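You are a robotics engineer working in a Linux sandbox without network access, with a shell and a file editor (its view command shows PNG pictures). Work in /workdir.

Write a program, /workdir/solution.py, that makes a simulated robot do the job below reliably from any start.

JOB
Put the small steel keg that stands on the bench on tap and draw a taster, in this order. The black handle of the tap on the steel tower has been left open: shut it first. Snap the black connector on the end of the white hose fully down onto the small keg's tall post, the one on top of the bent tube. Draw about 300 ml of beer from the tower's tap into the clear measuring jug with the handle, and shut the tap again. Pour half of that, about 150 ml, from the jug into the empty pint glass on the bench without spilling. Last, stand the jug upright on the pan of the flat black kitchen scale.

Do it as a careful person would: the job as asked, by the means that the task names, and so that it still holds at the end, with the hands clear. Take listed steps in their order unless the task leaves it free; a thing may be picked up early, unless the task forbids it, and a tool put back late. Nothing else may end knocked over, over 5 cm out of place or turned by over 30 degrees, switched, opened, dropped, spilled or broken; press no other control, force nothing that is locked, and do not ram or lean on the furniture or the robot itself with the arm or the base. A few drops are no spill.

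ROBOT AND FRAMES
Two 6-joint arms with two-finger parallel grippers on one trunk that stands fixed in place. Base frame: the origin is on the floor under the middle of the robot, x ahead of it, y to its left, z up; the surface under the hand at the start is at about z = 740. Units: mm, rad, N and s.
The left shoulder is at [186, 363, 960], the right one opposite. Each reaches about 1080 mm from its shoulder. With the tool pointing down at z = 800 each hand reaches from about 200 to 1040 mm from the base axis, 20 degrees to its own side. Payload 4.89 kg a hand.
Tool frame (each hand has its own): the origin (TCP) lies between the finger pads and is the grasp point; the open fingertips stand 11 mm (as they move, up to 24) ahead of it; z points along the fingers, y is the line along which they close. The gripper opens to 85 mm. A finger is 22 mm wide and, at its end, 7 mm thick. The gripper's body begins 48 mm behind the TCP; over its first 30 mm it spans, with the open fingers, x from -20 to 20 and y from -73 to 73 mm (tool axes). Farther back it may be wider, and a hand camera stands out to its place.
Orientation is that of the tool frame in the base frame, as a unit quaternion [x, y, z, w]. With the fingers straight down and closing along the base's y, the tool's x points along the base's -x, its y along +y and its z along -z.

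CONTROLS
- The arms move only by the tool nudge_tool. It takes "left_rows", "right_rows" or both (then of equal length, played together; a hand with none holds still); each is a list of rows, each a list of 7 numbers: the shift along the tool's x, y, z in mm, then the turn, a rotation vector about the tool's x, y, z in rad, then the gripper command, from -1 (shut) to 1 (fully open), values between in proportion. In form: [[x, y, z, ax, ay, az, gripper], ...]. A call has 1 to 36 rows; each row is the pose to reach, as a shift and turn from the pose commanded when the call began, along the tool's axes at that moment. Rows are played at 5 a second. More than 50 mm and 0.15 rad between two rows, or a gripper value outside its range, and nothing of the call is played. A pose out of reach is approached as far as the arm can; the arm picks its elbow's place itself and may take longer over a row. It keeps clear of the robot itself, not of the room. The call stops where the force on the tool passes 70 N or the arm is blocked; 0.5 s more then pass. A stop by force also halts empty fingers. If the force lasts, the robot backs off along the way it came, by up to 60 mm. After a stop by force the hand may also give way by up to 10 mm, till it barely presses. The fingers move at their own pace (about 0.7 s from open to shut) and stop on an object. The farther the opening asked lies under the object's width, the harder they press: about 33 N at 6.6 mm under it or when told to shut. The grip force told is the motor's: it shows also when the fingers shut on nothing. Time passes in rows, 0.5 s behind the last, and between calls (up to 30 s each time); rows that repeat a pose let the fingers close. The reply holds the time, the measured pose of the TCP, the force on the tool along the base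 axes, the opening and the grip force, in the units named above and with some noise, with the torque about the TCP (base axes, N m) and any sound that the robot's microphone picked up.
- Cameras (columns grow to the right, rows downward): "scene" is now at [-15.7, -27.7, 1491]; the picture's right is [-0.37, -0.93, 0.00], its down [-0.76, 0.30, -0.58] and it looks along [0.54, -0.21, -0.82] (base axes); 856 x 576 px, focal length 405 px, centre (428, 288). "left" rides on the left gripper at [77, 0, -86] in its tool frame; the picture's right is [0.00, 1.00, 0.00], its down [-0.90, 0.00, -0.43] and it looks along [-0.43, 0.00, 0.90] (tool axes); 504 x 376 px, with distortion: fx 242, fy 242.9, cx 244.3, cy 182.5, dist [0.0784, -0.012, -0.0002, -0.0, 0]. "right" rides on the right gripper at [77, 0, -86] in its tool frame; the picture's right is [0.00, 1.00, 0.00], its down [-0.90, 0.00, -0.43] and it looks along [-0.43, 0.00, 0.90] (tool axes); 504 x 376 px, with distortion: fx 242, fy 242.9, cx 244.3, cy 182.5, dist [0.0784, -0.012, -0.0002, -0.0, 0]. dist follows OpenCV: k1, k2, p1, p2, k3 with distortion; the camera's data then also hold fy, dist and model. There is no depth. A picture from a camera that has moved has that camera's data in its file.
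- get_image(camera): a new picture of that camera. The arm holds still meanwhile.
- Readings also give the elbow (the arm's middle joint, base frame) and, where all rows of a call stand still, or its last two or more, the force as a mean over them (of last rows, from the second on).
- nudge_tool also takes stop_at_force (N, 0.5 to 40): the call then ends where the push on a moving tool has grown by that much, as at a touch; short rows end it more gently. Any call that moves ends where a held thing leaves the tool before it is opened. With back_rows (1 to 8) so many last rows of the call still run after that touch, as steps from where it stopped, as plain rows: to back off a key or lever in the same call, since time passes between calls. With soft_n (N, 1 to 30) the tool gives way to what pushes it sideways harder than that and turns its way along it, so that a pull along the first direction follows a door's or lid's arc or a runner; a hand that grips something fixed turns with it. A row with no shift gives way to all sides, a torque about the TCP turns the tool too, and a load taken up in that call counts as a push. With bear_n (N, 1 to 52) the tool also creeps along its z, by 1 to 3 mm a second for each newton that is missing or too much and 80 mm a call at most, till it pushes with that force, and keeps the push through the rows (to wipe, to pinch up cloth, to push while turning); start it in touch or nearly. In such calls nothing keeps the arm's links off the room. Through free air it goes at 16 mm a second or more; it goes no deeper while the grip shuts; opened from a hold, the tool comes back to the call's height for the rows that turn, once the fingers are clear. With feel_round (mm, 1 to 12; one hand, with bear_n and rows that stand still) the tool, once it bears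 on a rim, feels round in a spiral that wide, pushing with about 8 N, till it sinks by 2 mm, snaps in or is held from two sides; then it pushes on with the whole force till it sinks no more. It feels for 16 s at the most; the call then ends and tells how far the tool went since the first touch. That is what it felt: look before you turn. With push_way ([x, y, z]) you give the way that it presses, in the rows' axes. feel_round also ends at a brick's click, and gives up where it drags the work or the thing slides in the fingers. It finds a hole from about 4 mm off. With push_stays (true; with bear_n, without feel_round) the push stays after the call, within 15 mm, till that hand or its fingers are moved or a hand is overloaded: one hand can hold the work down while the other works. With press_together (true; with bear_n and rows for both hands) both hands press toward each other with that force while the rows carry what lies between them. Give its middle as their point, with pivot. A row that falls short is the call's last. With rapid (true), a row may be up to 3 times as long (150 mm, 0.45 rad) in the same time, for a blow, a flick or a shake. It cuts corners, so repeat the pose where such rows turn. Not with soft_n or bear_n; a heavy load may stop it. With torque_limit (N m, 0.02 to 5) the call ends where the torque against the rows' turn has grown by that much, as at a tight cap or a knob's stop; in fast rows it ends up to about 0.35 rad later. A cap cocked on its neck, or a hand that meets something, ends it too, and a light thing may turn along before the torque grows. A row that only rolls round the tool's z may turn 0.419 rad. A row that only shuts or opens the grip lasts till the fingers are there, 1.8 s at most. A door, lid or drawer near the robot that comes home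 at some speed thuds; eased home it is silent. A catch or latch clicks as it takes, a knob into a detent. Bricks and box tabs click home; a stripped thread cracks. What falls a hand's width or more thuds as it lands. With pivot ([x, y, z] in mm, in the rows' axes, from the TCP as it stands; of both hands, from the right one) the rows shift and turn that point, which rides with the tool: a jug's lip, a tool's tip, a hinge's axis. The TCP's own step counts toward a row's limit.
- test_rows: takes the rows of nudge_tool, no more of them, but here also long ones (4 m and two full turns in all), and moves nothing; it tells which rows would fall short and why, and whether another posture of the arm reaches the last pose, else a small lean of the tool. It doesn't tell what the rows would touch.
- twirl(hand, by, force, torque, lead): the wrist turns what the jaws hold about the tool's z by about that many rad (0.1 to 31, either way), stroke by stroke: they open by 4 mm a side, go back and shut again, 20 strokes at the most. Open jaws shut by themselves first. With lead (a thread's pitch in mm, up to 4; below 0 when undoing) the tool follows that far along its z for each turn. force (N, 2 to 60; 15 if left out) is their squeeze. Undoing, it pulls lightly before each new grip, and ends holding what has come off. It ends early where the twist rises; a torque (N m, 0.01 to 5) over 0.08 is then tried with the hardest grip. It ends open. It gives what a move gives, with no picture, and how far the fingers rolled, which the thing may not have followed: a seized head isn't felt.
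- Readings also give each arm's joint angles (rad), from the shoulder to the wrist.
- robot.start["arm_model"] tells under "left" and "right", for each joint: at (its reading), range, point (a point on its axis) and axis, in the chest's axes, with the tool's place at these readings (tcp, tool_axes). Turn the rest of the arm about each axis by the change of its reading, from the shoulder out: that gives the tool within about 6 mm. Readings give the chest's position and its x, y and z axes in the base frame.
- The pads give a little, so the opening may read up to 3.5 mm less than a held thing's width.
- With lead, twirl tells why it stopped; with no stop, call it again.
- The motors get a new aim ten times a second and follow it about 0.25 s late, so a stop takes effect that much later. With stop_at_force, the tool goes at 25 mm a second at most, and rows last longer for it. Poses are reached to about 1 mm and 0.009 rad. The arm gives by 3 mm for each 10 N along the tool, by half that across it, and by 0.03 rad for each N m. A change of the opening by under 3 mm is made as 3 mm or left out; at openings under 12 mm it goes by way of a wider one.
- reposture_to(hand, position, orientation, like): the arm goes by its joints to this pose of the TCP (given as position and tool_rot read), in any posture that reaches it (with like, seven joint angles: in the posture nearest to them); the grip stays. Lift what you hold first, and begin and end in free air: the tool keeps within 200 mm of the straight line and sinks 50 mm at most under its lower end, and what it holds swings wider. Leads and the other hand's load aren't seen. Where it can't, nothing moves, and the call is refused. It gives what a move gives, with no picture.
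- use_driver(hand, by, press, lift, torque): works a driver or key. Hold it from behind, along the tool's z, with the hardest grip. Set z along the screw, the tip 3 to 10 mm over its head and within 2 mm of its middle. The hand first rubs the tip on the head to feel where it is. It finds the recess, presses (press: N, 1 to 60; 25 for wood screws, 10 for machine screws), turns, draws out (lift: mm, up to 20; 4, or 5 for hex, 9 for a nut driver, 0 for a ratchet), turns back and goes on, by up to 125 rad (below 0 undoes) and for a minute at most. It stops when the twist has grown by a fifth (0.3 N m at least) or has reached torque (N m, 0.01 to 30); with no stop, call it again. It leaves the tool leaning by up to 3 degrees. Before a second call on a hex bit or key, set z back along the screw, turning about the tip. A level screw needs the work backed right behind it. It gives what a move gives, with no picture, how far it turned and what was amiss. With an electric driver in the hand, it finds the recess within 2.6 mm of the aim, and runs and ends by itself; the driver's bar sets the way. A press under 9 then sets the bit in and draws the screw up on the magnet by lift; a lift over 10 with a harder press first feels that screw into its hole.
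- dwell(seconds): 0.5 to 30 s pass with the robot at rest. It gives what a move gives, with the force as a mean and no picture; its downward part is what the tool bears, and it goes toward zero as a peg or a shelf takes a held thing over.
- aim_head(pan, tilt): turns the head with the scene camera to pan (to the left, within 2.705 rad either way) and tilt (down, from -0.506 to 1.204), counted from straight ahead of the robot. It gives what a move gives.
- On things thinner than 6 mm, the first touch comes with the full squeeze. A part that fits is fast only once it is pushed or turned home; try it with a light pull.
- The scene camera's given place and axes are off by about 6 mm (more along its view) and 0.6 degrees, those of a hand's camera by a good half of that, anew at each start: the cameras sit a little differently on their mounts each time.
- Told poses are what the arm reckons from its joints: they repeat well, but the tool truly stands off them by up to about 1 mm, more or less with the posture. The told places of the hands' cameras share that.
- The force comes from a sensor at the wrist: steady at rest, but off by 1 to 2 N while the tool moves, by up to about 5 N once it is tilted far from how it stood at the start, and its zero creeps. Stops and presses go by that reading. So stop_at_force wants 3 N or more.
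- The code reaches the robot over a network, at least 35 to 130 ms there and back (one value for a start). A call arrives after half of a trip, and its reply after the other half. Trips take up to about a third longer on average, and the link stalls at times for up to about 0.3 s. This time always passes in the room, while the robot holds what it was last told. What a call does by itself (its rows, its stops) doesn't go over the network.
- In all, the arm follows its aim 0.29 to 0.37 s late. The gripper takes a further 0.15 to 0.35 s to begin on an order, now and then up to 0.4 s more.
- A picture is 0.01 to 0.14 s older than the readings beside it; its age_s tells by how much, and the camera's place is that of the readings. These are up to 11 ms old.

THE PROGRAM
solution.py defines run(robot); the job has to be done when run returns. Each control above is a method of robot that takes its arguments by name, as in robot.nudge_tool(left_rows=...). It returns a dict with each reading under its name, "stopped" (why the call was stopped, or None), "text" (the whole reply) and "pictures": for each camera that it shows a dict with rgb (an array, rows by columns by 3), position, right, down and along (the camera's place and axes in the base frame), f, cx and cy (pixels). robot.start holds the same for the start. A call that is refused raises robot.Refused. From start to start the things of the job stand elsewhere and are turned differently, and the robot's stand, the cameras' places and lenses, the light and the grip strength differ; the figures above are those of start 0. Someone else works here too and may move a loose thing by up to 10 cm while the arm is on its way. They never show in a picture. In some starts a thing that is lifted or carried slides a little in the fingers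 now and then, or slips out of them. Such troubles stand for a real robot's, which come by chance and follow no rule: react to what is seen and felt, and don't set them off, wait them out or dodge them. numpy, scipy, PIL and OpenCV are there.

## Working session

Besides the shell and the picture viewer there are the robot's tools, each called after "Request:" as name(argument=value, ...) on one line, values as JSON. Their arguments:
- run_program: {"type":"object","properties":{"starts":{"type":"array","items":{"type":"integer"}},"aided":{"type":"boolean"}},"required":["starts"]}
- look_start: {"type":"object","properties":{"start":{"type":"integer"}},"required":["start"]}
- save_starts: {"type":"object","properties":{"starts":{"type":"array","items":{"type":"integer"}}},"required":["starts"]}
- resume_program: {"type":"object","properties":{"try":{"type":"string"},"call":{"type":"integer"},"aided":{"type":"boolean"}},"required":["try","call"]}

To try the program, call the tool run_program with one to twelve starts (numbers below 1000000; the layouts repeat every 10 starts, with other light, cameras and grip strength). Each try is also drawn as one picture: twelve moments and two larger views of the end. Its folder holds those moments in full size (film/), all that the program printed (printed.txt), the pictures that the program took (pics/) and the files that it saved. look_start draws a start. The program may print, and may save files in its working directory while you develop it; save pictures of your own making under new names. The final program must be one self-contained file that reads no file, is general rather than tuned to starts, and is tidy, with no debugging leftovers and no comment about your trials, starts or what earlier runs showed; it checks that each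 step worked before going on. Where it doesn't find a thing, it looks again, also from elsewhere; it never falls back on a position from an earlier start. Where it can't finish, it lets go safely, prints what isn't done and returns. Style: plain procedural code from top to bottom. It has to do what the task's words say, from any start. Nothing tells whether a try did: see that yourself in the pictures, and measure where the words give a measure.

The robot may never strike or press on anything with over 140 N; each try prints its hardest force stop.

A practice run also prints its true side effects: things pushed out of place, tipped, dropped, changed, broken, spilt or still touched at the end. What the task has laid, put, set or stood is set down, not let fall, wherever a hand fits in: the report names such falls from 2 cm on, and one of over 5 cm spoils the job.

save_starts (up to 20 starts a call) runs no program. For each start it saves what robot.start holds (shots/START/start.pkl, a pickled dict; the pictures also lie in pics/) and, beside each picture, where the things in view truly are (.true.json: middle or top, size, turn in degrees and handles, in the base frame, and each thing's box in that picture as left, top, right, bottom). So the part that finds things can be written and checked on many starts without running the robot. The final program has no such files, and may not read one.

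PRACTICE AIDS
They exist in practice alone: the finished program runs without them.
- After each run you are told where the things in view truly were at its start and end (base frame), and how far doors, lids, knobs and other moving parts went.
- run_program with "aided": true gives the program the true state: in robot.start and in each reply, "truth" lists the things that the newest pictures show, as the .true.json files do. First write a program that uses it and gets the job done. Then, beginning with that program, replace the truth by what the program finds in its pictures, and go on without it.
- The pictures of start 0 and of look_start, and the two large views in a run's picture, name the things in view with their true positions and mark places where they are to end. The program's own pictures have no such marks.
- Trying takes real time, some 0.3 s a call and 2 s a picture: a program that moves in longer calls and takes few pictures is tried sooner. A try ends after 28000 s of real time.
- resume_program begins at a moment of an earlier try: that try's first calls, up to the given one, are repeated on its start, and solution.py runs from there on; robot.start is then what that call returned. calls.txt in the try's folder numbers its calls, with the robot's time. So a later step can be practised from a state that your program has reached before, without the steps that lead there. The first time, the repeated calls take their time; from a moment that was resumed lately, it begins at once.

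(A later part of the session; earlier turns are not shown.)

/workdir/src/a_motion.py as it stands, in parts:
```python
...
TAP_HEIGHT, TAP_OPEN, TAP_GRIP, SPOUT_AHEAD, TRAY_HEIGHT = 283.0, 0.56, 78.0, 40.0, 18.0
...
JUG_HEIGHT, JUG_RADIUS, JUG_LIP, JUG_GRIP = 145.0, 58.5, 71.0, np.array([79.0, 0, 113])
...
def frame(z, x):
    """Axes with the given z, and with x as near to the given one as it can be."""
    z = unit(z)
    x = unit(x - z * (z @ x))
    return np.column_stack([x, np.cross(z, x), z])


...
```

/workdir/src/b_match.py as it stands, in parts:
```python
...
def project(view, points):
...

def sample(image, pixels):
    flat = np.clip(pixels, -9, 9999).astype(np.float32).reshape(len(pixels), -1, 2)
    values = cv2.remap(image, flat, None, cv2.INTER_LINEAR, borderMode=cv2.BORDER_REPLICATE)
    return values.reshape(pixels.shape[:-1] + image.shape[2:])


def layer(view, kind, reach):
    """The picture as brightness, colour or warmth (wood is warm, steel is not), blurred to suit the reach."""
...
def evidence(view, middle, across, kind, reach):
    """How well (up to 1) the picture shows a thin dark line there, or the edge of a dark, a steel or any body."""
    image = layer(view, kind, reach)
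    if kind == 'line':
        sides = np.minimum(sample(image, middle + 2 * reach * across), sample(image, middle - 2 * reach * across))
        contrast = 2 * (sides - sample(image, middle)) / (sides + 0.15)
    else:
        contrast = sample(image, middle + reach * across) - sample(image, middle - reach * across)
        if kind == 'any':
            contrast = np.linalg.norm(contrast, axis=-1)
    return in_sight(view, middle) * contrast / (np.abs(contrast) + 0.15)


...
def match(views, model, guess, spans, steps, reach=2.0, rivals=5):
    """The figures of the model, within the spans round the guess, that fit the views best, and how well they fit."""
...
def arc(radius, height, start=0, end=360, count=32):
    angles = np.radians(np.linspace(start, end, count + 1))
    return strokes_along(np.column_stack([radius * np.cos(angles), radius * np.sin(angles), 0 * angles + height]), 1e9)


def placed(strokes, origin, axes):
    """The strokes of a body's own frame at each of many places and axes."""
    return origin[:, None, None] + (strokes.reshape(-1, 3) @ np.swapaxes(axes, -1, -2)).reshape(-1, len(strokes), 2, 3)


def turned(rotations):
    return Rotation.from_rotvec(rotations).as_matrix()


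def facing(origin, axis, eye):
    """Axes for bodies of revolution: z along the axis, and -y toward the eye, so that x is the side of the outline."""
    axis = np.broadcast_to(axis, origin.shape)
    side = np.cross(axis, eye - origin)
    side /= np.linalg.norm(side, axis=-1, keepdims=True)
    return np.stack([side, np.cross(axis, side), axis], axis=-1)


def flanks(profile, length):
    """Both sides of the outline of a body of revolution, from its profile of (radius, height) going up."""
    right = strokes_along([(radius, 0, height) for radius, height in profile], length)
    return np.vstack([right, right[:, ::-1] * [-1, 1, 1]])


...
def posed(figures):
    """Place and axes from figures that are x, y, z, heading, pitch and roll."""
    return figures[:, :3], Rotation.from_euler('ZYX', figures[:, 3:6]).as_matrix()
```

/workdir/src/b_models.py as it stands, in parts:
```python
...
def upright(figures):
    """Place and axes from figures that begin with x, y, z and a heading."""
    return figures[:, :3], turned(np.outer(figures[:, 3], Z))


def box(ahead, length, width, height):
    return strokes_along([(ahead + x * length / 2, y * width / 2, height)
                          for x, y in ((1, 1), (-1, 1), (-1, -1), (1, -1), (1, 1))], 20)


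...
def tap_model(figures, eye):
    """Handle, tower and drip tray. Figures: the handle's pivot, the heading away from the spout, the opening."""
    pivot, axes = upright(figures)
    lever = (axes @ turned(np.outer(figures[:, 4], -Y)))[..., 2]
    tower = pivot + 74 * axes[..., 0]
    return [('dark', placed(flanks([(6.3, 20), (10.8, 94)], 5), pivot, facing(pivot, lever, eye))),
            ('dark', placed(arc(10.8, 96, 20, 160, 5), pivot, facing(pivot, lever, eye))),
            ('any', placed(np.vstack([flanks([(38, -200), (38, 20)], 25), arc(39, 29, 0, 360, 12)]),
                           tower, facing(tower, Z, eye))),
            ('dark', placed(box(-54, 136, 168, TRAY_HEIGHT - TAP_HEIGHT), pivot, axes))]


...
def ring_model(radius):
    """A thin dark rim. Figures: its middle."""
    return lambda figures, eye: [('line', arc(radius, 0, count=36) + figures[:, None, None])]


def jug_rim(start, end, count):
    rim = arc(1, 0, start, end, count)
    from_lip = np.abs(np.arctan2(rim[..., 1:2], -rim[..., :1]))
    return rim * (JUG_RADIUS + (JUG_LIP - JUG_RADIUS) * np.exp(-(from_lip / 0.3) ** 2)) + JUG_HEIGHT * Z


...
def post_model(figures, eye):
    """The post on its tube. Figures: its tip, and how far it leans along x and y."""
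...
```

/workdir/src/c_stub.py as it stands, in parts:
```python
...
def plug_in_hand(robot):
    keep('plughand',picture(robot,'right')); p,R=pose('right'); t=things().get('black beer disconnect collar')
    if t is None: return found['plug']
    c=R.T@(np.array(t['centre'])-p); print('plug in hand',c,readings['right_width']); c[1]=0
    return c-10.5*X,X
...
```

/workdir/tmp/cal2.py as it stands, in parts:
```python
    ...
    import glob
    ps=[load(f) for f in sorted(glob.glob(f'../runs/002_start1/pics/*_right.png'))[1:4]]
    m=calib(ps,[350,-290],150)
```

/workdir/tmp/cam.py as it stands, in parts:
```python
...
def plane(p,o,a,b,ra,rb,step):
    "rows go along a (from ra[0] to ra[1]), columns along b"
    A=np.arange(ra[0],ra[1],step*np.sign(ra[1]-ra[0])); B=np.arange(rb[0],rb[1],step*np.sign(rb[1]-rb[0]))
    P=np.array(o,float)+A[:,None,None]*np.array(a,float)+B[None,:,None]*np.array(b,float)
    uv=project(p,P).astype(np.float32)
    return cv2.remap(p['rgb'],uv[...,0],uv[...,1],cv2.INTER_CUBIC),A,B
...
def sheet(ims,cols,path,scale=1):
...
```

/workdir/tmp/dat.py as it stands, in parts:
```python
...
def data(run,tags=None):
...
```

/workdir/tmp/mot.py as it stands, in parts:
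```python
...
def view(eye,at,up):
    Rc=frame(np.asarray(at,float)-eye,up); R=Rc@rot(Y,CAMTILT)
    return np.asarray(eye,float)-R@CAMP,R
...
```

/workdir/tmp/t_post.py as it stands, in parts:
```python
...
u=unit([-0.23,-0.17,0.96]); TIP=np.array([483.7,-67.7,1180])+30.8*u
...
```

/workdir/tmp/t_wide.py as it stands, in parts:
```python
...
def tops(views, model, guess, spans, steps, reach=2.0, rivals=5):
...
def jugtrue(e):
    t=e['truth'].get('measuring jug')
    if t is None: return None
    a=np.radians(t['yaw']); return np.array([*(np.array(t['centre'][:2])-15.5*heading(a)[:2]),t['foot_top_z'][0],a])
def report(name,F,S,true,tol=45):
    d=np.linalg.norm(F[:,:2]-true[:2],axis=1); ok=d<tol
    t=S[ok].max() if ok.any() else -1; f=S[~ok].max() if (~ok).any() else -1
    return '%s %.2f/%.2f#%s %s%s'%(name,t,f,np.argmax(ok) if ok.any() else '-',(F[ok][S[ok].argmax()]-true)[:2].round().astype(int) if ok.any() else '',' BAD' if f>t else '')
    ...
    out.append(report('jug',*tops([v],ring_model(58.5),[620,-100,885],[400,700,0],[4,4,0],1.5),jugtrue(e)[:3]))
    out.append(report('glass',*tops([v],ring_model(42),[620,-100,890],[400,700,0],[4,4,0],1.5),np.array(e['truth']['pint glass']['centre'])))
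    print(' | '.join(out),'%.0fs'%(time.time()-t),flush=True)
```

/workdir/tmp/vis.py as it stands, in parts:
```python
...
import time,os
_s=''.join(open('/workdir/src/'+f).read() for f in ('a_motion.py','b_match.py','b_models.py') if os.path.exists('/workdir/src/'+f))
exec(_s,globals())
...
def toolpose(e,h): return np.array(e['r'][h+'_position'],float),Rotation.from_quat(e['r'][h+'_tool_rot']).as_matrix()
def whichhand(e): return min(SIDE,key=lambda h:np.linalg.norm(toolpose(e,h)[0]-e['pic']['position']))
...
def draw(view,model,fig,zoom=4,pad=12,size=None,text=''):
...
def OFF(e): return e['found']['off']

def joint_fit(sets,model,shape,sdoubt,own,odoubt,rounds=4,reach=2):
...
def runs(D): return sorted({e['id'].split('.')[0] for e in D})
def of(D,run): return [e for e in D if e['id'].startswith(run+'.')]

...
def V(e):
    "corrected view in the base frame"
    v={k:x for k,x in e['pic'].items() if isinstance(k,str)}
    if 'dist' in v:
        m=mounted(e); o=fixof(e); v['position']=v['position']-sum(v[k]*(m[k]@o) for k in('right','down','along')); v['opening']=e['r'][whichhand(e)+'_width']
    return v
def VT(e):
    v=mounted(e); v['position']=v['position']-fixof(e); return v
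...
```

View /workdir/tmp/v.png

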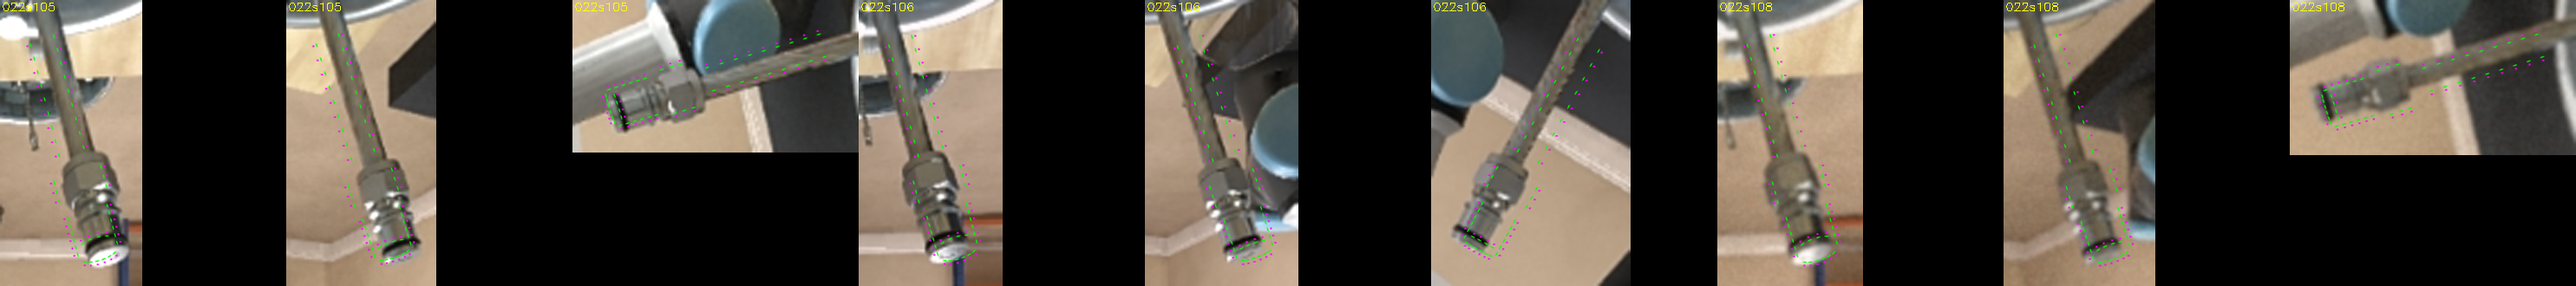

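```bash
cd /workdir/tmp; grep -h -E "^(feel|push|plug in|depth)" ../runs/021_start32/printed.txt; cat > t.py <<'E'
from t_post import *
import re
A=data('02[01]',['post','plughand','seated','postfar']); ims=[]
for run in runs(A):
    D=of(A,run); o=OFF(D[0]); true=np.hstack([TIP+o,u[:2]])
    near=[V(e) for e in D if e['tag']=='post']; g,s=match(near,post_model,true,[4,4,4,0,0],[2,2,2,0.003,0.003])
    txt=open('../runs/'+run.replace('s','_start')+'/printed.txt').read()
    L=[l for l in txt.split('\n') if re.match('feel|push',l)][-1]; p,F=[np.array(eval(x)) for x in re.findall(r'\[[-\d., ]+\]',L)[:2]]
    e=[e for e in D if e['tag']=='plughand'][0]; R=toolpose(e,'right')[1]
    vt=VT(e); f,s2=match([vt],plug_model,[-3.7,0,11,0,0,np.pi],[4,0,4,0,0,0],[2,0.3,2,0.03,0.03,0.1])
    se=[e for e in D if e['tag']=='seated'][0]
    print(run,'truth in tool at snap',R.T@(true[:3]-p),'seen',R.T@(g[:3]-p),'F',R.T@F,'| held',f,'%.2f'%s2)
    ims.append(draw(vt,plug_model,f,size=250,text=run))
sheet(ims,5,'v.png')
E
python3 t.py
```

```text
plug in hand [-4.21 -0.16 11.74] 26.8
feel 102.9 p [486.3, -78.1, 1198.7] F [-2.2, -3.8, -3.0] w 25.2 row 10 (right hand): it sank and bears again, or  ['heard: snap']
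depth 26.41770624614215
020s3 truth in tool at snap [21.85 -0.57  7.84] seen [21.79 -2.8   8.88] F [ 5.65 -1.05  2.63] | held [-1.43 -0.17 11.28  0.    0.08  3.03] 0.46
020s5 truth in tool at snap [23.23 -0.53  5.4 ] seen [26.9   0.85  3.13] F [-1.55  2.05  0.1 ] | held [-2.1  -0.03 11.3   0.    0.06  3.07] 0.39
021s10 truth in tool at snap [ 8.92 -0.31 10.47] seen [ 8.91 -1.16 10.55] F [-2.02 -1.47 -1.19] | held [-1.65 -0.13 10.85  0.01  0.08  3.04] 0.41
021s21 truth in tool at snap [28.08  0.12  8.86] seen [27.39 -0.7  10.71] F [ 3.9  -2.59 -2.22] | held [-1.45  0.04 11.81  0.01  0.08  3.31] 0.40
021s32 truth in tool at snap [11.76 -0.03  9.96] seen [14.36  1.79  6.61] F [-1.74 -4.91 -1.06] | held [-2.4  -0.08 11.03  0.    0.08  3.03] 0.39
021s44 truth in tool at snap [18.11 -0.43  9.  ] seen [18.48 -1.36  8.11] F [-4.77 -5.68  0.5 ] | held [-2.31  0.02 10.91 -0.01  0.07  3.28] 0.38
021s56 truth in tool at snap [ 7.53  0.52 11.12] seen [ 8.59 -1.11 12.25] F [-1.22 -2.19 -2.28] | held [-0.82  0.18 11.33 -0.01  0.07  3.3 ] 0.42
021s67 truth in tool at snap [20.7   0.08  9.21] seen [22.19 -0.34  7.9 ] F [ 2.67 -1.93  0.6 ] | held [-2.03 -0.06 10.33  0.01  0.04  3.05] 0.38
021s78 truth in tool at snap [19.24 -0.44  4.86] seen [19.96 -1.46  5.96] F [ 3.11 -4.62 -2.27] | held [-2.29 -0.04 11.32  0.    0.09  3.04] 0.43
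021s89 truth in tool at snap [ 6.57  0.13 11.55] seen [ 6.99 -0.52 11.03] F [0.13 2.37 1.98] | held [-1.66 -0.16 10.5   0.01  0.1   3.03] 0.45
```

View /workdir/tmp/v.png

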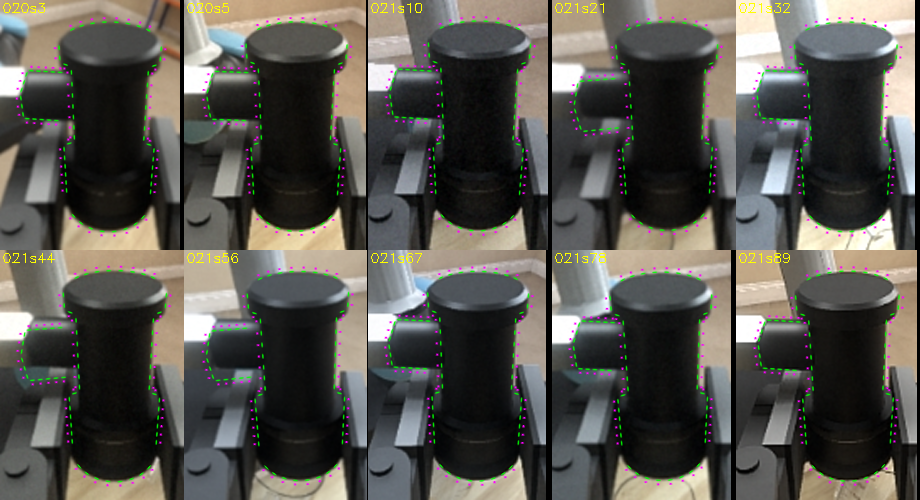

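```bash
cd /workdir/tmp; cat > t.py <<'E'
from t_post import *
A=data('022',['postfar','postleft']); ims=[]
for run in runs(A):
    D=of(A,run); o=OFF(D[0]); true=np.hstack([TIP+o,u[:2]]); out=[]
    for e in D:
        v=V(e); F=facing(true[None,:3],u,v['position'])[0]
        m=lambda f,eye: post_model(np.hstack([true[:3]+f[:,:1]*F[:,0]+f[:,1:]*u,np.tile(u[:2],(len(f),1))]),eye)
        g,s=match([v],m,[0,0],[6,6],[1,1]); out.append('%s az%.1f roll%4.0f side%5.1f up%5.1f'%(whichhand(e)[0],np.arctan2(F[1,1],F[0,1]),np.degrees(np.arctan2(F[:,0]@v['down'],F[:,0]@v['right'])),*g))
    print(run,' | '.join(out))
E
python3 t.py
```

```text
022s100 r az1.7 roll 164 side -2.3 up  1.6 | r az2.2 roll 162 side -2.4 up  1.5 | r az2.7 roll-151 side -1.3 up  1.1 | l az-1.7 roll-167 side -0.2 up -2.4 | l az-2.2 roll-176 side -1.3 up -2.6
022s101 r az1.7 roll 164 side -0.7 up  0.6 | r az2.2 roll 162 side -1.6 up  0.7 | r az2.7 roll-151 side -2.1 up  0.3 | l az-1.6 roll-167 side -2.7 up -2.2 | l az-2.2 roll-176 side -3.5 up -2.1
022s102 r az1.8 roll 164 side  0.2 up  1.2 | r az2.3 roll 162 side  1.3 up  0.7 | r az2.7 roll-151 side  2.3 up  1.4 | l az-1.6 roll-167 side -0.3 up -0.1 | l az-2.2 roll-176 side -1.0 up  0.2
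022s103 r az1.7 roll 164 side -2.7 up  1.9 | r az2.2 roll 162 side -2.5 up  2.0 | r az2.6 roll-108 side -1.8 up  0.8 | l az-1.6 roll-167 side -1.1 up -0.3 | l az-2.3 roll  93 side -2.1 up  1.4
022s104 r az1.8 roll 164 side -2.4 up -0.4 | r az2.2 roll 162 side -3.2 up -0.2 | r az2.7 roll-152 side -2.2 up -1.0 | l az-1.6 roll-167 side  0.3 up -2.9 | l az-2.2 roll-176 side  0.4 up -2.7
022s105 r az1.7 roll 165 side -3.7 up  1.1 | r az2.2 roll 162 side -3.9 up  1.6 | r az2.7 roll-106 side -2.9 up -0.7 | l az-1.7 roll-167 side -2.7 up -2.6 | l az-2.2 roll-176 side -3.3 up -2.7
022s106 r az1.8 roll 164 side  3.5 up -1.9 | r az2.3 roll 162 side  3.7 up -2.4 | r az2.7 roll-152 side  5.4 up -0.5 | l az-1.6 roll-167 side  2.2 up  1.7 | l az-2.2 roll-175 side  2.5 up  2.4
022s107 r az1.8 roll 164 side  1.4 up -6.0 | r az2.3 roll 162 side  1.8 up -2.0 | r az2.7 roll-107 side  2.6 up  0.6 | l az-1.6 roll-167 side  2.5 up  0.1 | l az-2.2 roll  93 side  0.5 up -1.1
022s108 r az1.8 roll 164 side  2.6 up -5.8 | r az2.3 roll 162 side  3.3 up -1.6 | r az2.7 roll-107 side  3.1 up  2.5 | l az-1.6 roll-167 side  1.0 up  2.2 | l az-2.2 roll  93 side  2.0 up  1.8
022s109 r az1.8 roll 164 side -1.7 up  0.7 | r az2.3 roll 162 side -2.6 up  0.8 | r az2.7 roll-151 side -2.1 up  0.4 | l az-1.6 roll-167 side  0.6 up -1.8 | l az-2.2 roll-175 side  1.2 up -1.2
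```

```bash
cd /workdir/tmp; cat > t.py <<'E'
from t_wide import *
A=data('02[01]',['tap','tray','tapangle']); ims=[]
for run in runs(A):
    D=of(A,run); o=OFF(D[0]); true=np.array([*(o+[820,150,1023]),0,0.559]); vs=[V(e) for e in D[:4]]
    g,s=match(vs[:3],tap_model,true+[4,-4,0,0.03,0],[9,9,0,0,0.56],[3,3,1,0.03,0.14]); out=[run,str(g-true),'%.2f'%s]
    for e in D[3:]:
        a,s=match([V(e)],lambda f,eye:tap_model(f,eye)[:2],[*g[:4],0.28],[0,0,0,0,0.4],[0.7,0.7,0.3,0,0.04]); out.append('| %.1f (%.1f) %.2f'%(np.degrees(a[4]),e['truth']['tap handle']['now'],s))
    print(*out)
    if len(ims)<8: ims+=[draw(v,tap_model,g,size=300,text=run) for v in vs[:3]]+[draw(V(e),lambda f,eye:tap_model(f,eye)[:3],a,size=300)]
sheet(ims,8,'v.png')
E
python3 t.py
```

```text
020s3 [-1.07  0.35 -1.17  0.   -0.02] 0.49 | 31.8 (32.0) 0.55 | 0.4 (0.0) 0.57 | 0.2 (0.0) 0.59
020s5 [-1.77 -0.28 -2.63 -0.   -0.03] 0.47 | 31.5 (32.0) 0.54 | 0.2 (0.0) 0.57 | 0.3 (0.0) 0.57
021s10 [-2.39 -0.08 -3.05 -0.   -0.06] 0.48 | 31.1 (32.0) 0.55 | 0.2 (0.0) 0.57 | 0.3 (0.1) 0.58
021s21 [-0.96 -0.37 -1.05  0.   -0.04] 0.49 | 31.6 (32.0) 0.54 | 0.0 (0.0) 0.57 | -0.2 (0.0) 0.57
021s32 [-0.21 -0.89 -1.14 -0.01 -0.02] 0.49 | 32.3 (32.0) 0.53 | 0.9 (0.0) 0.55 | 0.6 (0.0) 0.56
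021s44 [-0.22 -0.05 -2.89 -0.   -0.04] 0.48 | 31.6 (32.0) 0.54 | 0.5 (0.0) 0.57 | 0.5 (0.0) 0.56
021s56 [-2.75 -1.45 -1.06 -0.   -0.05] 0.49 | 31.2 (32.0) 0.57 | -0.3 (-0.0) 0.57 | -0.1 (0.0) 0.57
021s67 [ 0.21 -0.05 -2.46  0.   -0.03] 0.48 | 31.9 (32.0) 0.54 | 0.9 (0.0) 0.57 | 0.9 (0.0) 0.57
021s78 [ 0.6  -0.09 -2.16  0.   -0.  ] 0.51 | 31.9 (32.0) 0.56 | 0.4 (0.0) 0.57 | 0.5 (0.0) 0.57
021s89 [-0.09  0.74 -2.06  0.01 -0.04] 0.49 | 31.8 (32.0) 0.55 | 0.0 (0.0) 0.57
```

View /workdir/tmp/v.png

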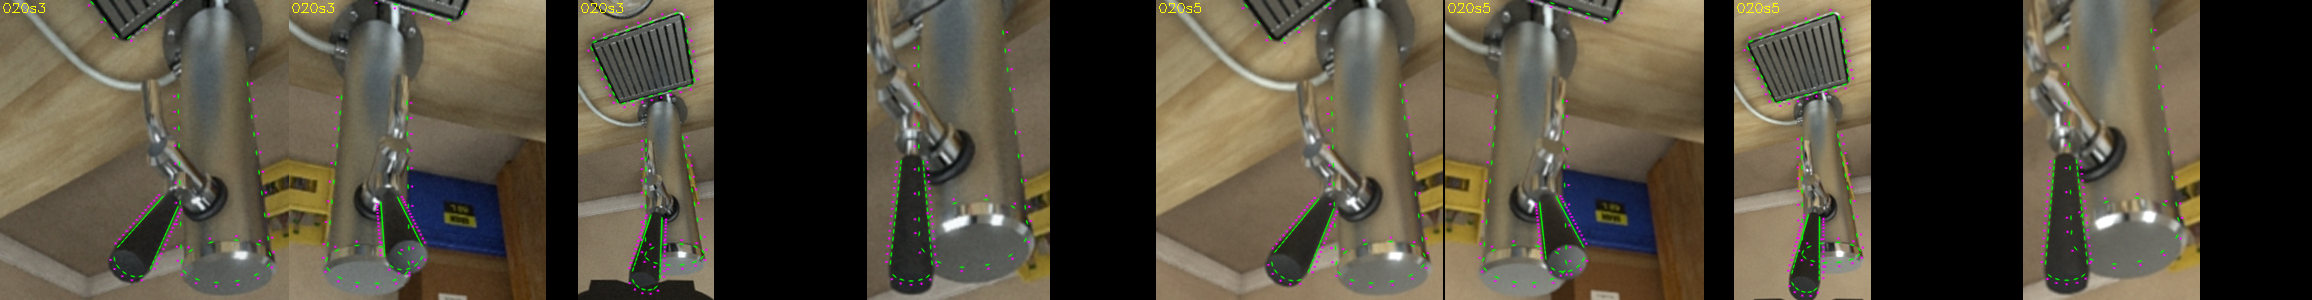

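```bash
cd /workdir/tmp; cat > t.py <<'E'
from t_wide import *
A=data('02[01]',['tap','tray','tapangle']); sets=[];own=[];T=[]
def tm(f,eye):
    pivot,axes=upright(f[:,6:]); lever=(axes@turned(np.outer(f[:,10],-Y)))[...,2]; tower=pivot+f[:,:1]*axes[...,0]
    return [('dark',placed(flanks([(6.3,20),(10.8,94)],5),pivot,facing(pivot,lever,eye))),
      ('dark',placed(arc(10.8,0,20,160,5),pivot+f[:,1:2]*lever,facing(pivot,lever,eye))),
      ('any',placed(flanks([(38,-200),(38,20)],25),tower,facing(tower,Z,eye))),
      ('any',placed(arc(39,0,0,180,10),tower+f[:,2:3]*Z,facing(tower,Z,eye))),
      ('dark',placed(box(0,1,1,0) if 0 else box(0,136,168,0)[None][0],pivot+f[:,3:4]*axes[...,0]+f[:,4:5]*Z,axes))]
for run in runs(A):
    D=of(A,run); o=OFF(D[0]); true=np.array([*(o+[820,150,1023]),0,0.559]); sets.append([V(e) for e in D[:4]]); own.append(true); T.append(true)
for top in (29,36):
  sh,ow=joint_fit(sets,tm,[74,97,top,-54,-265,0],[2,2,3,2,2,0],own,[2,2,0,0.02,0],rounds=3); print(sh,(ow-T).mean(0),(ow-T).std(0))
A=data('02[01]',['jug','jugnear','glass','scale','display']); ims=[]
for run in runs(A):
    D=of(A,run); out=[run]
    for e in D:
        v=V(e); o=OFF(e)
        if e['tag'].startswith('jug'):
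            true=jugtrue(e)
            if true is None: continue
            if e['tag']=='jug':
                c,s0=match([v],ring_model(58.5),true[:3]+[20,30,145],[120,120,0],[3,3,0],2.5); g,s=match([v],jug_model,[*c[:2],true[2],0],[3,3,0,3.14],[1.5,1.5,0,0.08],2)
            else: g,s=match([v],jug_model,true+[3,3,0,0.05],[9,9,0,0.2],[1.5,1.5,0,0.05],3); s0=0
            d=g-true; out.append('%s[%.1f %.1f %.0f] %.2f'%(e['tag'][3:4],d[0],d[1],(np.degrees(d[3])+180)%360-180,s))
            if run in('020s3','021s67') : ims.append(draw(v,jug_model,g,size=220,text=run+e['tag']))
        if e['tag']=='glass':
            true=np.array(e['truth']['pint glass']['centre'][:2]+[890.]); F,S=tops([v],ring_model(42),true+[20,30,0],[120,120,0],[3,3,0],2.5); out.append(report('G',F,S,true,8))
        if e['tag']=='scale':
            true=np.array([*(o+[340,-470,758]),0]); g,s=match([v],scale_model,true+[20,30,0,0.1],[120,120,0,3.1],[10,10,0,0.1],4); out.append('S%s %.2f'%((g-true).round(1),s))
    print(*out)
sheet(ims,8,'v.png')
E
python3 t.py
```

```text
[  79.72  101.27   36.65  -55.   -267.07    0.  ] [-0.05 -0.02  0.    0.    0.  ] [0.8  0.82 0.   0.   0.  ]
[  79.73  101.28   36.64  -55.   -267.06    0.  ] [-0.06 -0.02  0.    0.    0.  ] [0.8  0.82 0.   0.   0.  ]
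020s3 [-1.0 -3.3 1] 0.57 n[0.2 0.2 9] 0.13 n[-4.0 0.8 -3] 0.32 G -1.00/0.06#-  BAD [-1.7 -2.5 0] 0.42 n[-3.8 1.1 -6] 0.30 S[-3.2  0.7  0.  -0. ] 0.65 [0.1 0.5 0] 0.77 n[-1.4 2.4 3] 0.29 [-70.7 -60.5 -171] -0.03
020s5 [-2.4 1.6 0] 0.79 n[1.1 0.6 14] 0.29 n[1.3 0.6 3] 0.32 G -1.00/0.05#-  BAD [-1.2 6.3 -1] 0.50 n[1.1 0.7 0] 0.32 S[-4.3  0.6  0.   0. ] 0.67 [3.1 -3.7 0] 0.81 n[-1.9 0.9 11] 0.38 [-66.2 -74.4 -157] -0.04
021s10 [-3.5 -3.2 -0] 0.79 n[-1.9 -1.1 12] 0.39 n[0.8 -0.6 -1] 0.38 G -0.04/0.07#1 [-5  2] BAD [1.3 -0.5 0] 0.40 n[-4.0 -0.4 14] 0.30 S[-2.  -1.6  0.  -0. ] 0.65 [-1.4 0.3 -0] 0.82 n[-1.6 -0.8 -6] 0.28 [-73.4 -79.1 -140] -0.00
021s21 [1.4 -2.9 0] 0.39 n[3.3 -2.2 9] 0.22 n[-2.8 -1.4 8] 0.32 G -0.11/0.02#3 [2 0] BAD [1.4 -1.1 -1] 0.45 n[-2.8 -1.1 9] 0.29 S[-0.   0.2  0.   3.1] 0.63 [-1.9 0.3 -0] 0.75 n[-2.2 -0.9 -3] 0.31 [122.6 73.0 83] -0.00
021s32 [-1.5 0.3 0] 0.70 n[-0.0 0.1 -6] 0.30 n[-0.5 -0.0 -6] 0.33 G -0.03/-0.04#0 [ 2 -1] [-0.9 3.5 1] 0.52 n[-0.5 0.2 11] 0.27 S[1.5 1.3 0.  3.1] 0.58 [4.4 1.4 -0] 0.82
021s44 [-1.5 -3.3 0] 0.75 n[3.3 -4.4 0] 0.36 n[-3.2 -2.2 2] 0.35 G -0.10/0.02#2 [-1  4] BAD [3.3 -0.0 -0] 0.41 n[-3.3 -2.0 -6] 0.32 [1.6 -3.5 -1] 0.68 n[2.5 2.8 14] 0.35 S[ 0.   0.8  0.  -3.1] 0.58 [-2.2 -2.6 0] 0.81 n[-3.6 1.2 3] 0.34 [-97.3 100.0 153] -0.02
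021s56 [-1.7 -1.3 -0] 0.65 n[-1.6 -3.3 14] 0.37 n[-2.4 0.8 5] 0.30 G 0.03/-0.01#0 [ 0 -3] [-3.1 -0.2 1] 0.46 n[-2.8 0.9 -6] 0.31 S[-0.7  1.1  0.  -3.1] 0.62 [-2.9 2.7 1] 0.81
021s67 [2.1 3.5 -1] 0.57 n[-1.1 2.4 -9] 0.27 n[-0.8 -1.4 12] 0.35 G -1.00/0.07#-  BAD [2.4 3.2 -0] 0.49 n[-0.8 -1.6 3] 0.31 S[-1.6 -0.6  0.   0. ] 0.66 [-1.2 -1.5 -0] 0.85 n[-2.7 -0.4 -3] 0.33 [-102.9 108.8 -18] 0.02
021s78 [-2.5 -0.3 1] 0.77 n[-1.3 -1.5 0] 0.36 n[-2.8 -0.3 -9] 0.27 G -0.08/0.11#1 [ 0 -2] BAD [-1.8 -1.4 -0] 0.46 n[-4.5 0.4 11] 0.30 S[-3.5  2.3  0.  -0. ] 0.67 [-2.4 3.6 -0] 0.79 n[-1.6 2.0 -3] 0.29 [133.3 123.9 -147] 0.00
021s89 [3.3 -3.4 1] 0.61 n[4.2 1.8 3] 0.22 n[-2.1 -1.7 -3] 0.33 G -0.08/0.06#1 [-1 -2] BAD [2.9 0.9 -0] 0.60 n[-2.8 -1.2 -0] 0.33 S[ 0.2 -0.9  0.   3.1] 0.58 [-2.3 -2.8 0] 0.77 n[-2.6 -4.0 -3] 0.27 [-2.0 -2.6 0] 0.81 n[-2.0 -2.2 12] 0.41 [-89.8 -84.1 134] 0.02
```

View /workdir/tmp/v.png

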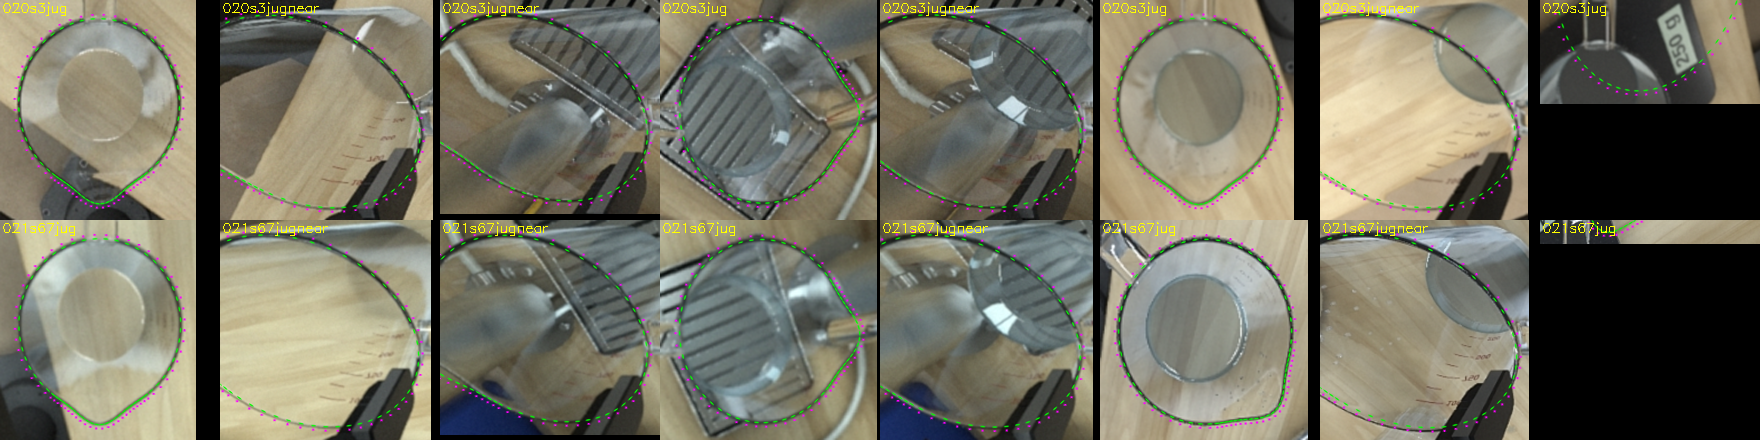

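```bash
cd /workdir/tmp; cat > t.py <<'E'
from t_wide import *
A=data('02[01]',['glass']); ims=[]
for e in A[:8]:
    v=V(e); true=np.array(e['truth']['pint glass']['centre'][:2]+[890.])
    im,a,b=plane(v,true,-X,-Y,(-60,60),(-60,60),0.4); ims.append(lab(im,e['id']))
    for k in range(0,360,10): cv2.circle(ims[-1],(int(150+105*np.cos(np.radians(k))),int(150+105*np.sin(np.radians(k)))),1,(0,255,0))
sheet(ims,4,'v.png')
E
python3 t.py
```

```text
(no output)
```

View /workdir/tmp/v.png

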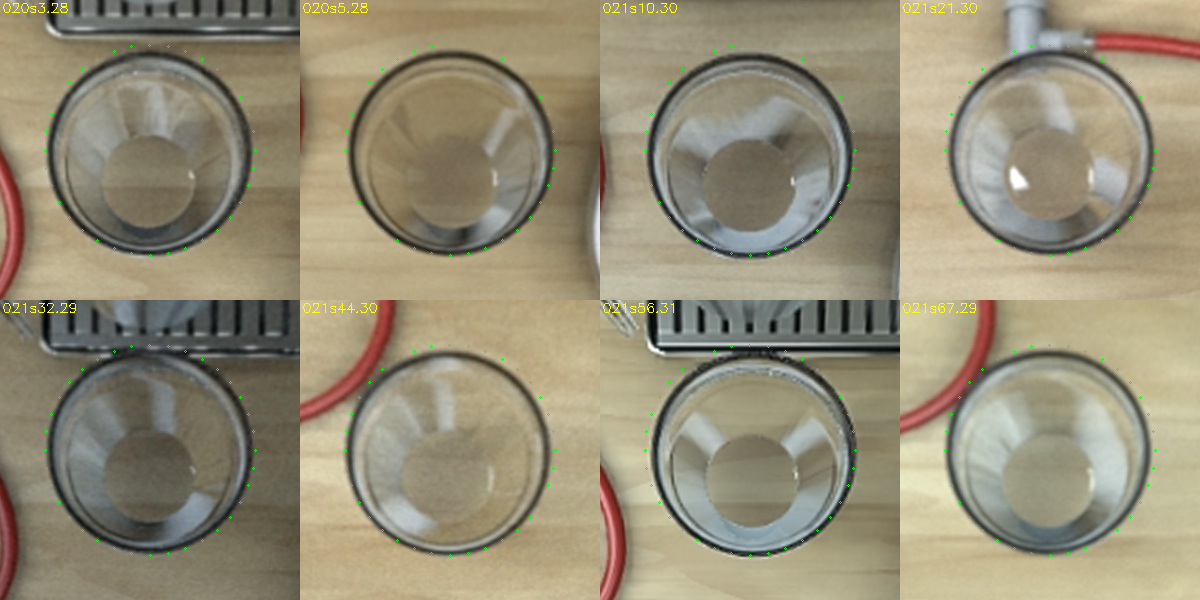

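```bash
cd /workdir/src; python3 - <<'E'
s=open('b_models.py').read()
s=s.replace("tower = pivot + 74 * axes[..., 0]","tower = pivot + 80 * axes[..., 0]").replace("arc(10.8, 96, 20, 160, 5)","arc(10.8, 101, 20, 160, 5)").replace("arc(39, 29, 0, 360, 12)","arc(39, 37, 0, 180, 10)").replace("box(-54, 136, 168, TRAY_HEIGHT - TAP_HEIGHT)","box(-55, 136, 168, -267)")
s+='''def held_jug_model(figures, eye):
    """The part of the rim that the holding hand's camera sees. Figures: the pose of the point that was gripped."""
    return [('line', placed(jug_rim(0, 360, 120) - JUG_GRIP, *posed(figures)))]


'''
open('b_models.py','w').write(s)
s=open('b_match.py').read()
s=s.replace("def sample(",'''def seen_from(view, place, axes):
    """The view with its camera's place and axes told in another frame."""
    return {**view, 'position': (view['position'] - place) @ axes,
            **{name: view[name] @ axes for name in ('right', 'down', 'along')}}


def sample(''')
open('b_match.py','w').write(s)
E
cd ../tmp; cat > t.py <<'E'
from t_wide import *
A=data('021_start44',['jughand'])+data('020_start5',['jughand']); ims=[]
for e in A[::3][:12]:
    side=e['found']['side']; G=frame(-Z,side*Y); v=seen_from(VT(e),np.zeros(3),G.T)
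    im=v['rgb'].copy(); P=project(v,jug_rim(0,360,120)[:,0]-JUG_GRIP)
    for k,p in enumerate(P):
        if abs(p).max()<999:
            cv2.circle(im,tuple(p.astype(int)),1,(0,255,0))
            if k%10==0: cv2.putText(im,str(k*3),tuple(p.astype(int)),0,0.4,(255,0,0))
    ims.append(lab(im,e['id']+' %d'%side))
sheet(ims,4,'v.png',0.85)
E
python3 t.py
```

```text
(no output)
```

View /workdir/tmp/v.png

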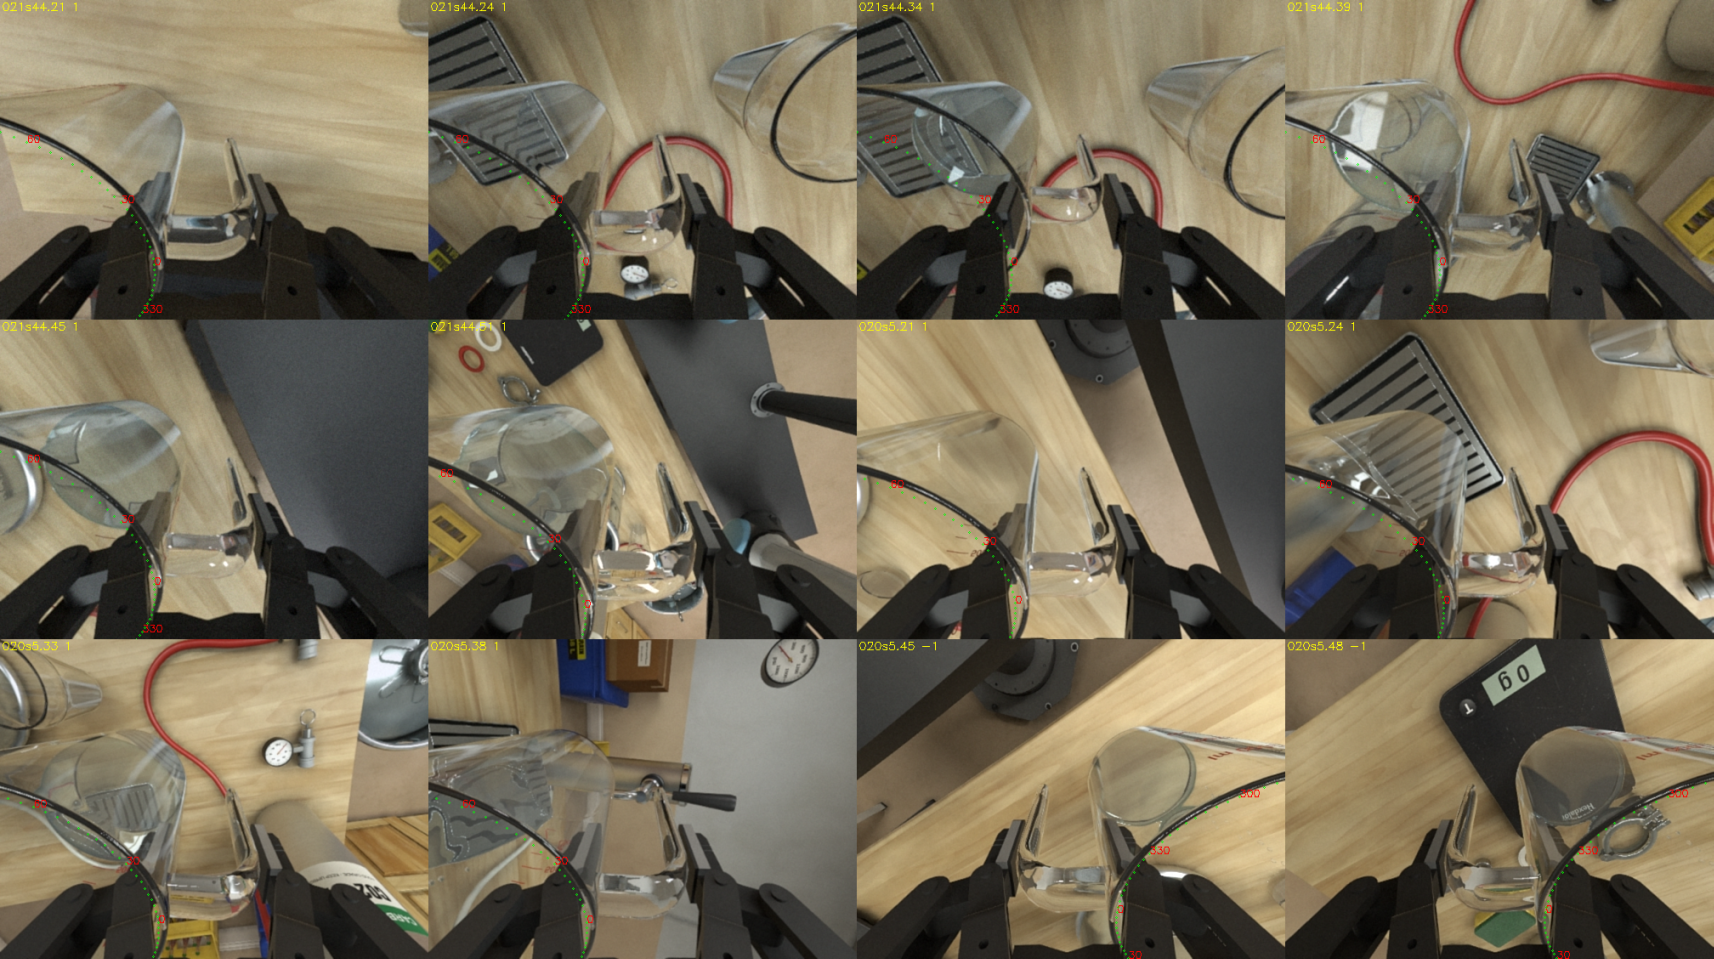

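```bash
cd /workdir/src; python3 - <<'E'
s=open('b_match.py').read()
s=s.replace("""    image = layer(view, kind, reach)
    if kind == 'line':""","""    reach = max(reach, 3.5) if kind == 'band' else reach
    image = layer(view, kind, reach)
    if kind in ('line', 'band'):""")
open('b_match.py','w').write(s)
s=open('b_models.py').read()
s=s[:s.index("def held_jug_model")]+'''def held_jug_model(side):
    """The arc of the rim that the holding hand's camera sees. Figures: the pose of the point that was gripped."""
    rim = jug_rim(24 * side, 72 * side, 24) - JUG_GRIP
    return lambda figures, eye: [('band', placed(rim, *posed(figures)))]


'''
open('b_models.py','w').write(s)
E
cd ../tmp; cat > t_held.py <<'E'
from t_wide import *
A=data('02[01]',['jughand']); ims=[]; E=[]
for run in runs(A):
  out=[]
  for e in of(A,run):
    side=e['found']['side']; G=frame(-Z,side*Y); v=seen_from(VT(e),np.zeros(3),G.T); h=whichhand(e); p,R=toolpose(e,h); t=e['truth'].get('measuring jug')
    if t is None: continue
    c=G@R.T@(np.array(t['centre'])-p)+JUG_GRIP-[15.5,0,72.5]
    m=held_jug_model(side); g,s=match([v],m,[0,0,-15,0,-0.035,0],[0,0,27,0,0,0],[0.01,0.01,1,0,0,0],3.5)
    out.append('%.0f/%.0f,%.0f(%.2f)'%(g[2],c[2]+2.2,c[1]*side,s)); E.append((g[2]-c[2]-2.2,c[1]*side,c[0],s))
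    if s<0.3 or abs(E[-1][0])>7: ims.append(draw(v,m,g,size=200,text=e['id']))
  print(run,*out)
E=np.array(E); print(E.mean(0),E.std(0),np.corrcoef(E.T)[0])
if ims: sheet(ims[:14],7,'v.png')
E
python3 t_held.py
```

```text
020s3 -4/3,-0(0.42) -4/2,-0(0.53) -4/2,-0(0.51) -5/2,0(0.42) -4/0,-0(0.84) -4/0,-0(0.84) -4/-0,-1(0.63) -4/0,-1(0.85) -4/-0,-1(0.89) -5/-1,-0(0.82) -4/-1,-1(0.76) -5/-1,-1(0.89) -5/-0,0(0.88) -2/3,-0(0.22) -2/3,-1(0.17) -2/2,-0(0.26) -2/2,-0(0.29) -1/3,-1(0.30) -2/2,-0(0.23)
020s5 -3/2,-1(0.23) -3/2,-0(0.33) -2/1,-1(0.13) -2/1,-0(0.22) -3/0,-0(0.63) -3/0,0(0.62) -3/0,-1(0.60) -3/-0,-0(0.70) -3/-0,-0(0.54) -3/-1,0(0.63) -3/0,-0(0.78) -3/-1,-0(0.76) -2/1,-1(0.78) -1/1,-1(0.78) -2/1,0(0.75) -2/2,-0(0.75)
021s10 -2/1,-0(0.51) -2/-0,-0(0.55) -3/1,-0(0.35) -2/0,1(0.53) -2/1,0(0.61) -3/0,-1(0.75) -3/-1,-1(0.79) -3/-1,-1(0.74) -4/-0,-0(0.83) -4/-1,-1(0.80) -3/-1,-1(0.82) -4/-1,-0(0.76) -4/-0,-1(0.82) -4/-0,0(0.80) -4/-0,0(0.74) -4/-1,-0(0.71) -4/-1,0(0.59) -4/-0,1(0.46) -4/-0,0(0.73) -4/-0,-0(0.86)
021s21 -4/1,0(0.05) -4/2,-1(0.69) -3/1,-1(0.47) -3/1,0(0.17) -3/2,-0(0.32) -3/-0,-0(0.70) -3/-1,0(0.71) -3/-1,-0(0.73) -4/-1,0(0.74) -4/-0,-0(0.85) -4/-1,-1(0.85) -4/-1,-1(0.75) -4/-1,0(0.82) -4/0,-1(0.78) -4/0,-0(0.71) -4/0,-0(0.71) -3/-0,0(0.19) -4/-1,1(0.27) -4/0,0(0.37) -4/1,0(0.84)
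021s32 -2/1,0(0.63) -2/1,0(0.72) -2/1,1(0.72) -2/1,0(0.75) -4/1,-0(0.80) -3/0,-0(0.81) -4/0,0(0.79) -4/1,-0(0.80) -3/1,0(0.84) -4/1,1(0.79) -4/0,0(0.81)
021s44 -4/-0,-0(0.87) -4/-0,-0(0.74) -4/-0,0(0.81) -3/-2,1(0.79) -3/-2,1(0.81) -4/-1,0(0.83) -32/-23,-1(0.84) -36/-27,-4(0.80) -5/-1,-0(0.83) -5/-1,0(0.83) -5/-2,-1(0.84) -5/-1,0(0.76) -4/-1,1(0.81) -3/1,-0(0.66) -3/0,-1(0.67) -3/1,-1(0.65) -3/-0,-1(0.67) -4/-3,0(0.66)
021s56 -3/1,-0(0.76) -3/2,-0(0.39) -3/2,-0(0.77) -3/2,0(0.84) -3/1,-0(0.78) -3/1,0(0.79) -3/1,1(0.79) -3/0,-0(0.81) -3/-1,0(0.84) -3/0,-0(0.83) -3/0,0(0.80) -3/0,-0(0.81) -3/0,0(0.83) -6/-5,1(0.86)
021s67 -2/1,-1(0.78) -2/2,-0(0.70) -2/2,0(0.67) -2/1,0(0.70) -4/0,0(0.84) -4/-1,-1(0.84) -4/-0,0(0.85) -4/-1,0(0.76) -5/-0,0(0.88) -4/-1,-0(0.89) -5/-0,0(0.82) -5/-1,0(0.84) -3/-1,-0(0.76) -3/-1,0(0.73) -3/-0,-0(0.74)
021s78 -2/3,-0(0.18) -2/3,-0(0.19) -4/3,0(-0.07) 5/3,1(0.00) -4/0,-1(0.72) -4/-0,1(0.67) -4/-0,-1(0.77) -4/-0,0(0.42) -4/-1,-1(0.80) -4/-1,-1(0.54) -4/-0,0(0.78) -4/-0,-0(0.81) -3/0,-0(0.79) -3/0,0(0.81)
021s89 -3/0,-0(0.48) -3/1,-0(0.79) -2/1,-0(0.64) -2/1,-0(0.65) -1/1,-0(0.63) -2/0,-0(0.67) -1/1,-1(0.58) -2/1,-1(0.56) -2/0,-0(0.67) -2/1,-1(0.58) -12/-6,-4(0.52) -23/-19,-1(0.89) -23/-20,-1(0.90) -4/-1,0(0.83) -4/-0,0(0.81) -4/-1,0(0.78) -4/-1,0(0.87) -6/-5,0(0.85) -6/-4,0(0.77)
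[-3.53 -0.18  2.49  0.67] [1.25 0.64 0.7  0.21] [1.   0.35 0.41 0.17]
```

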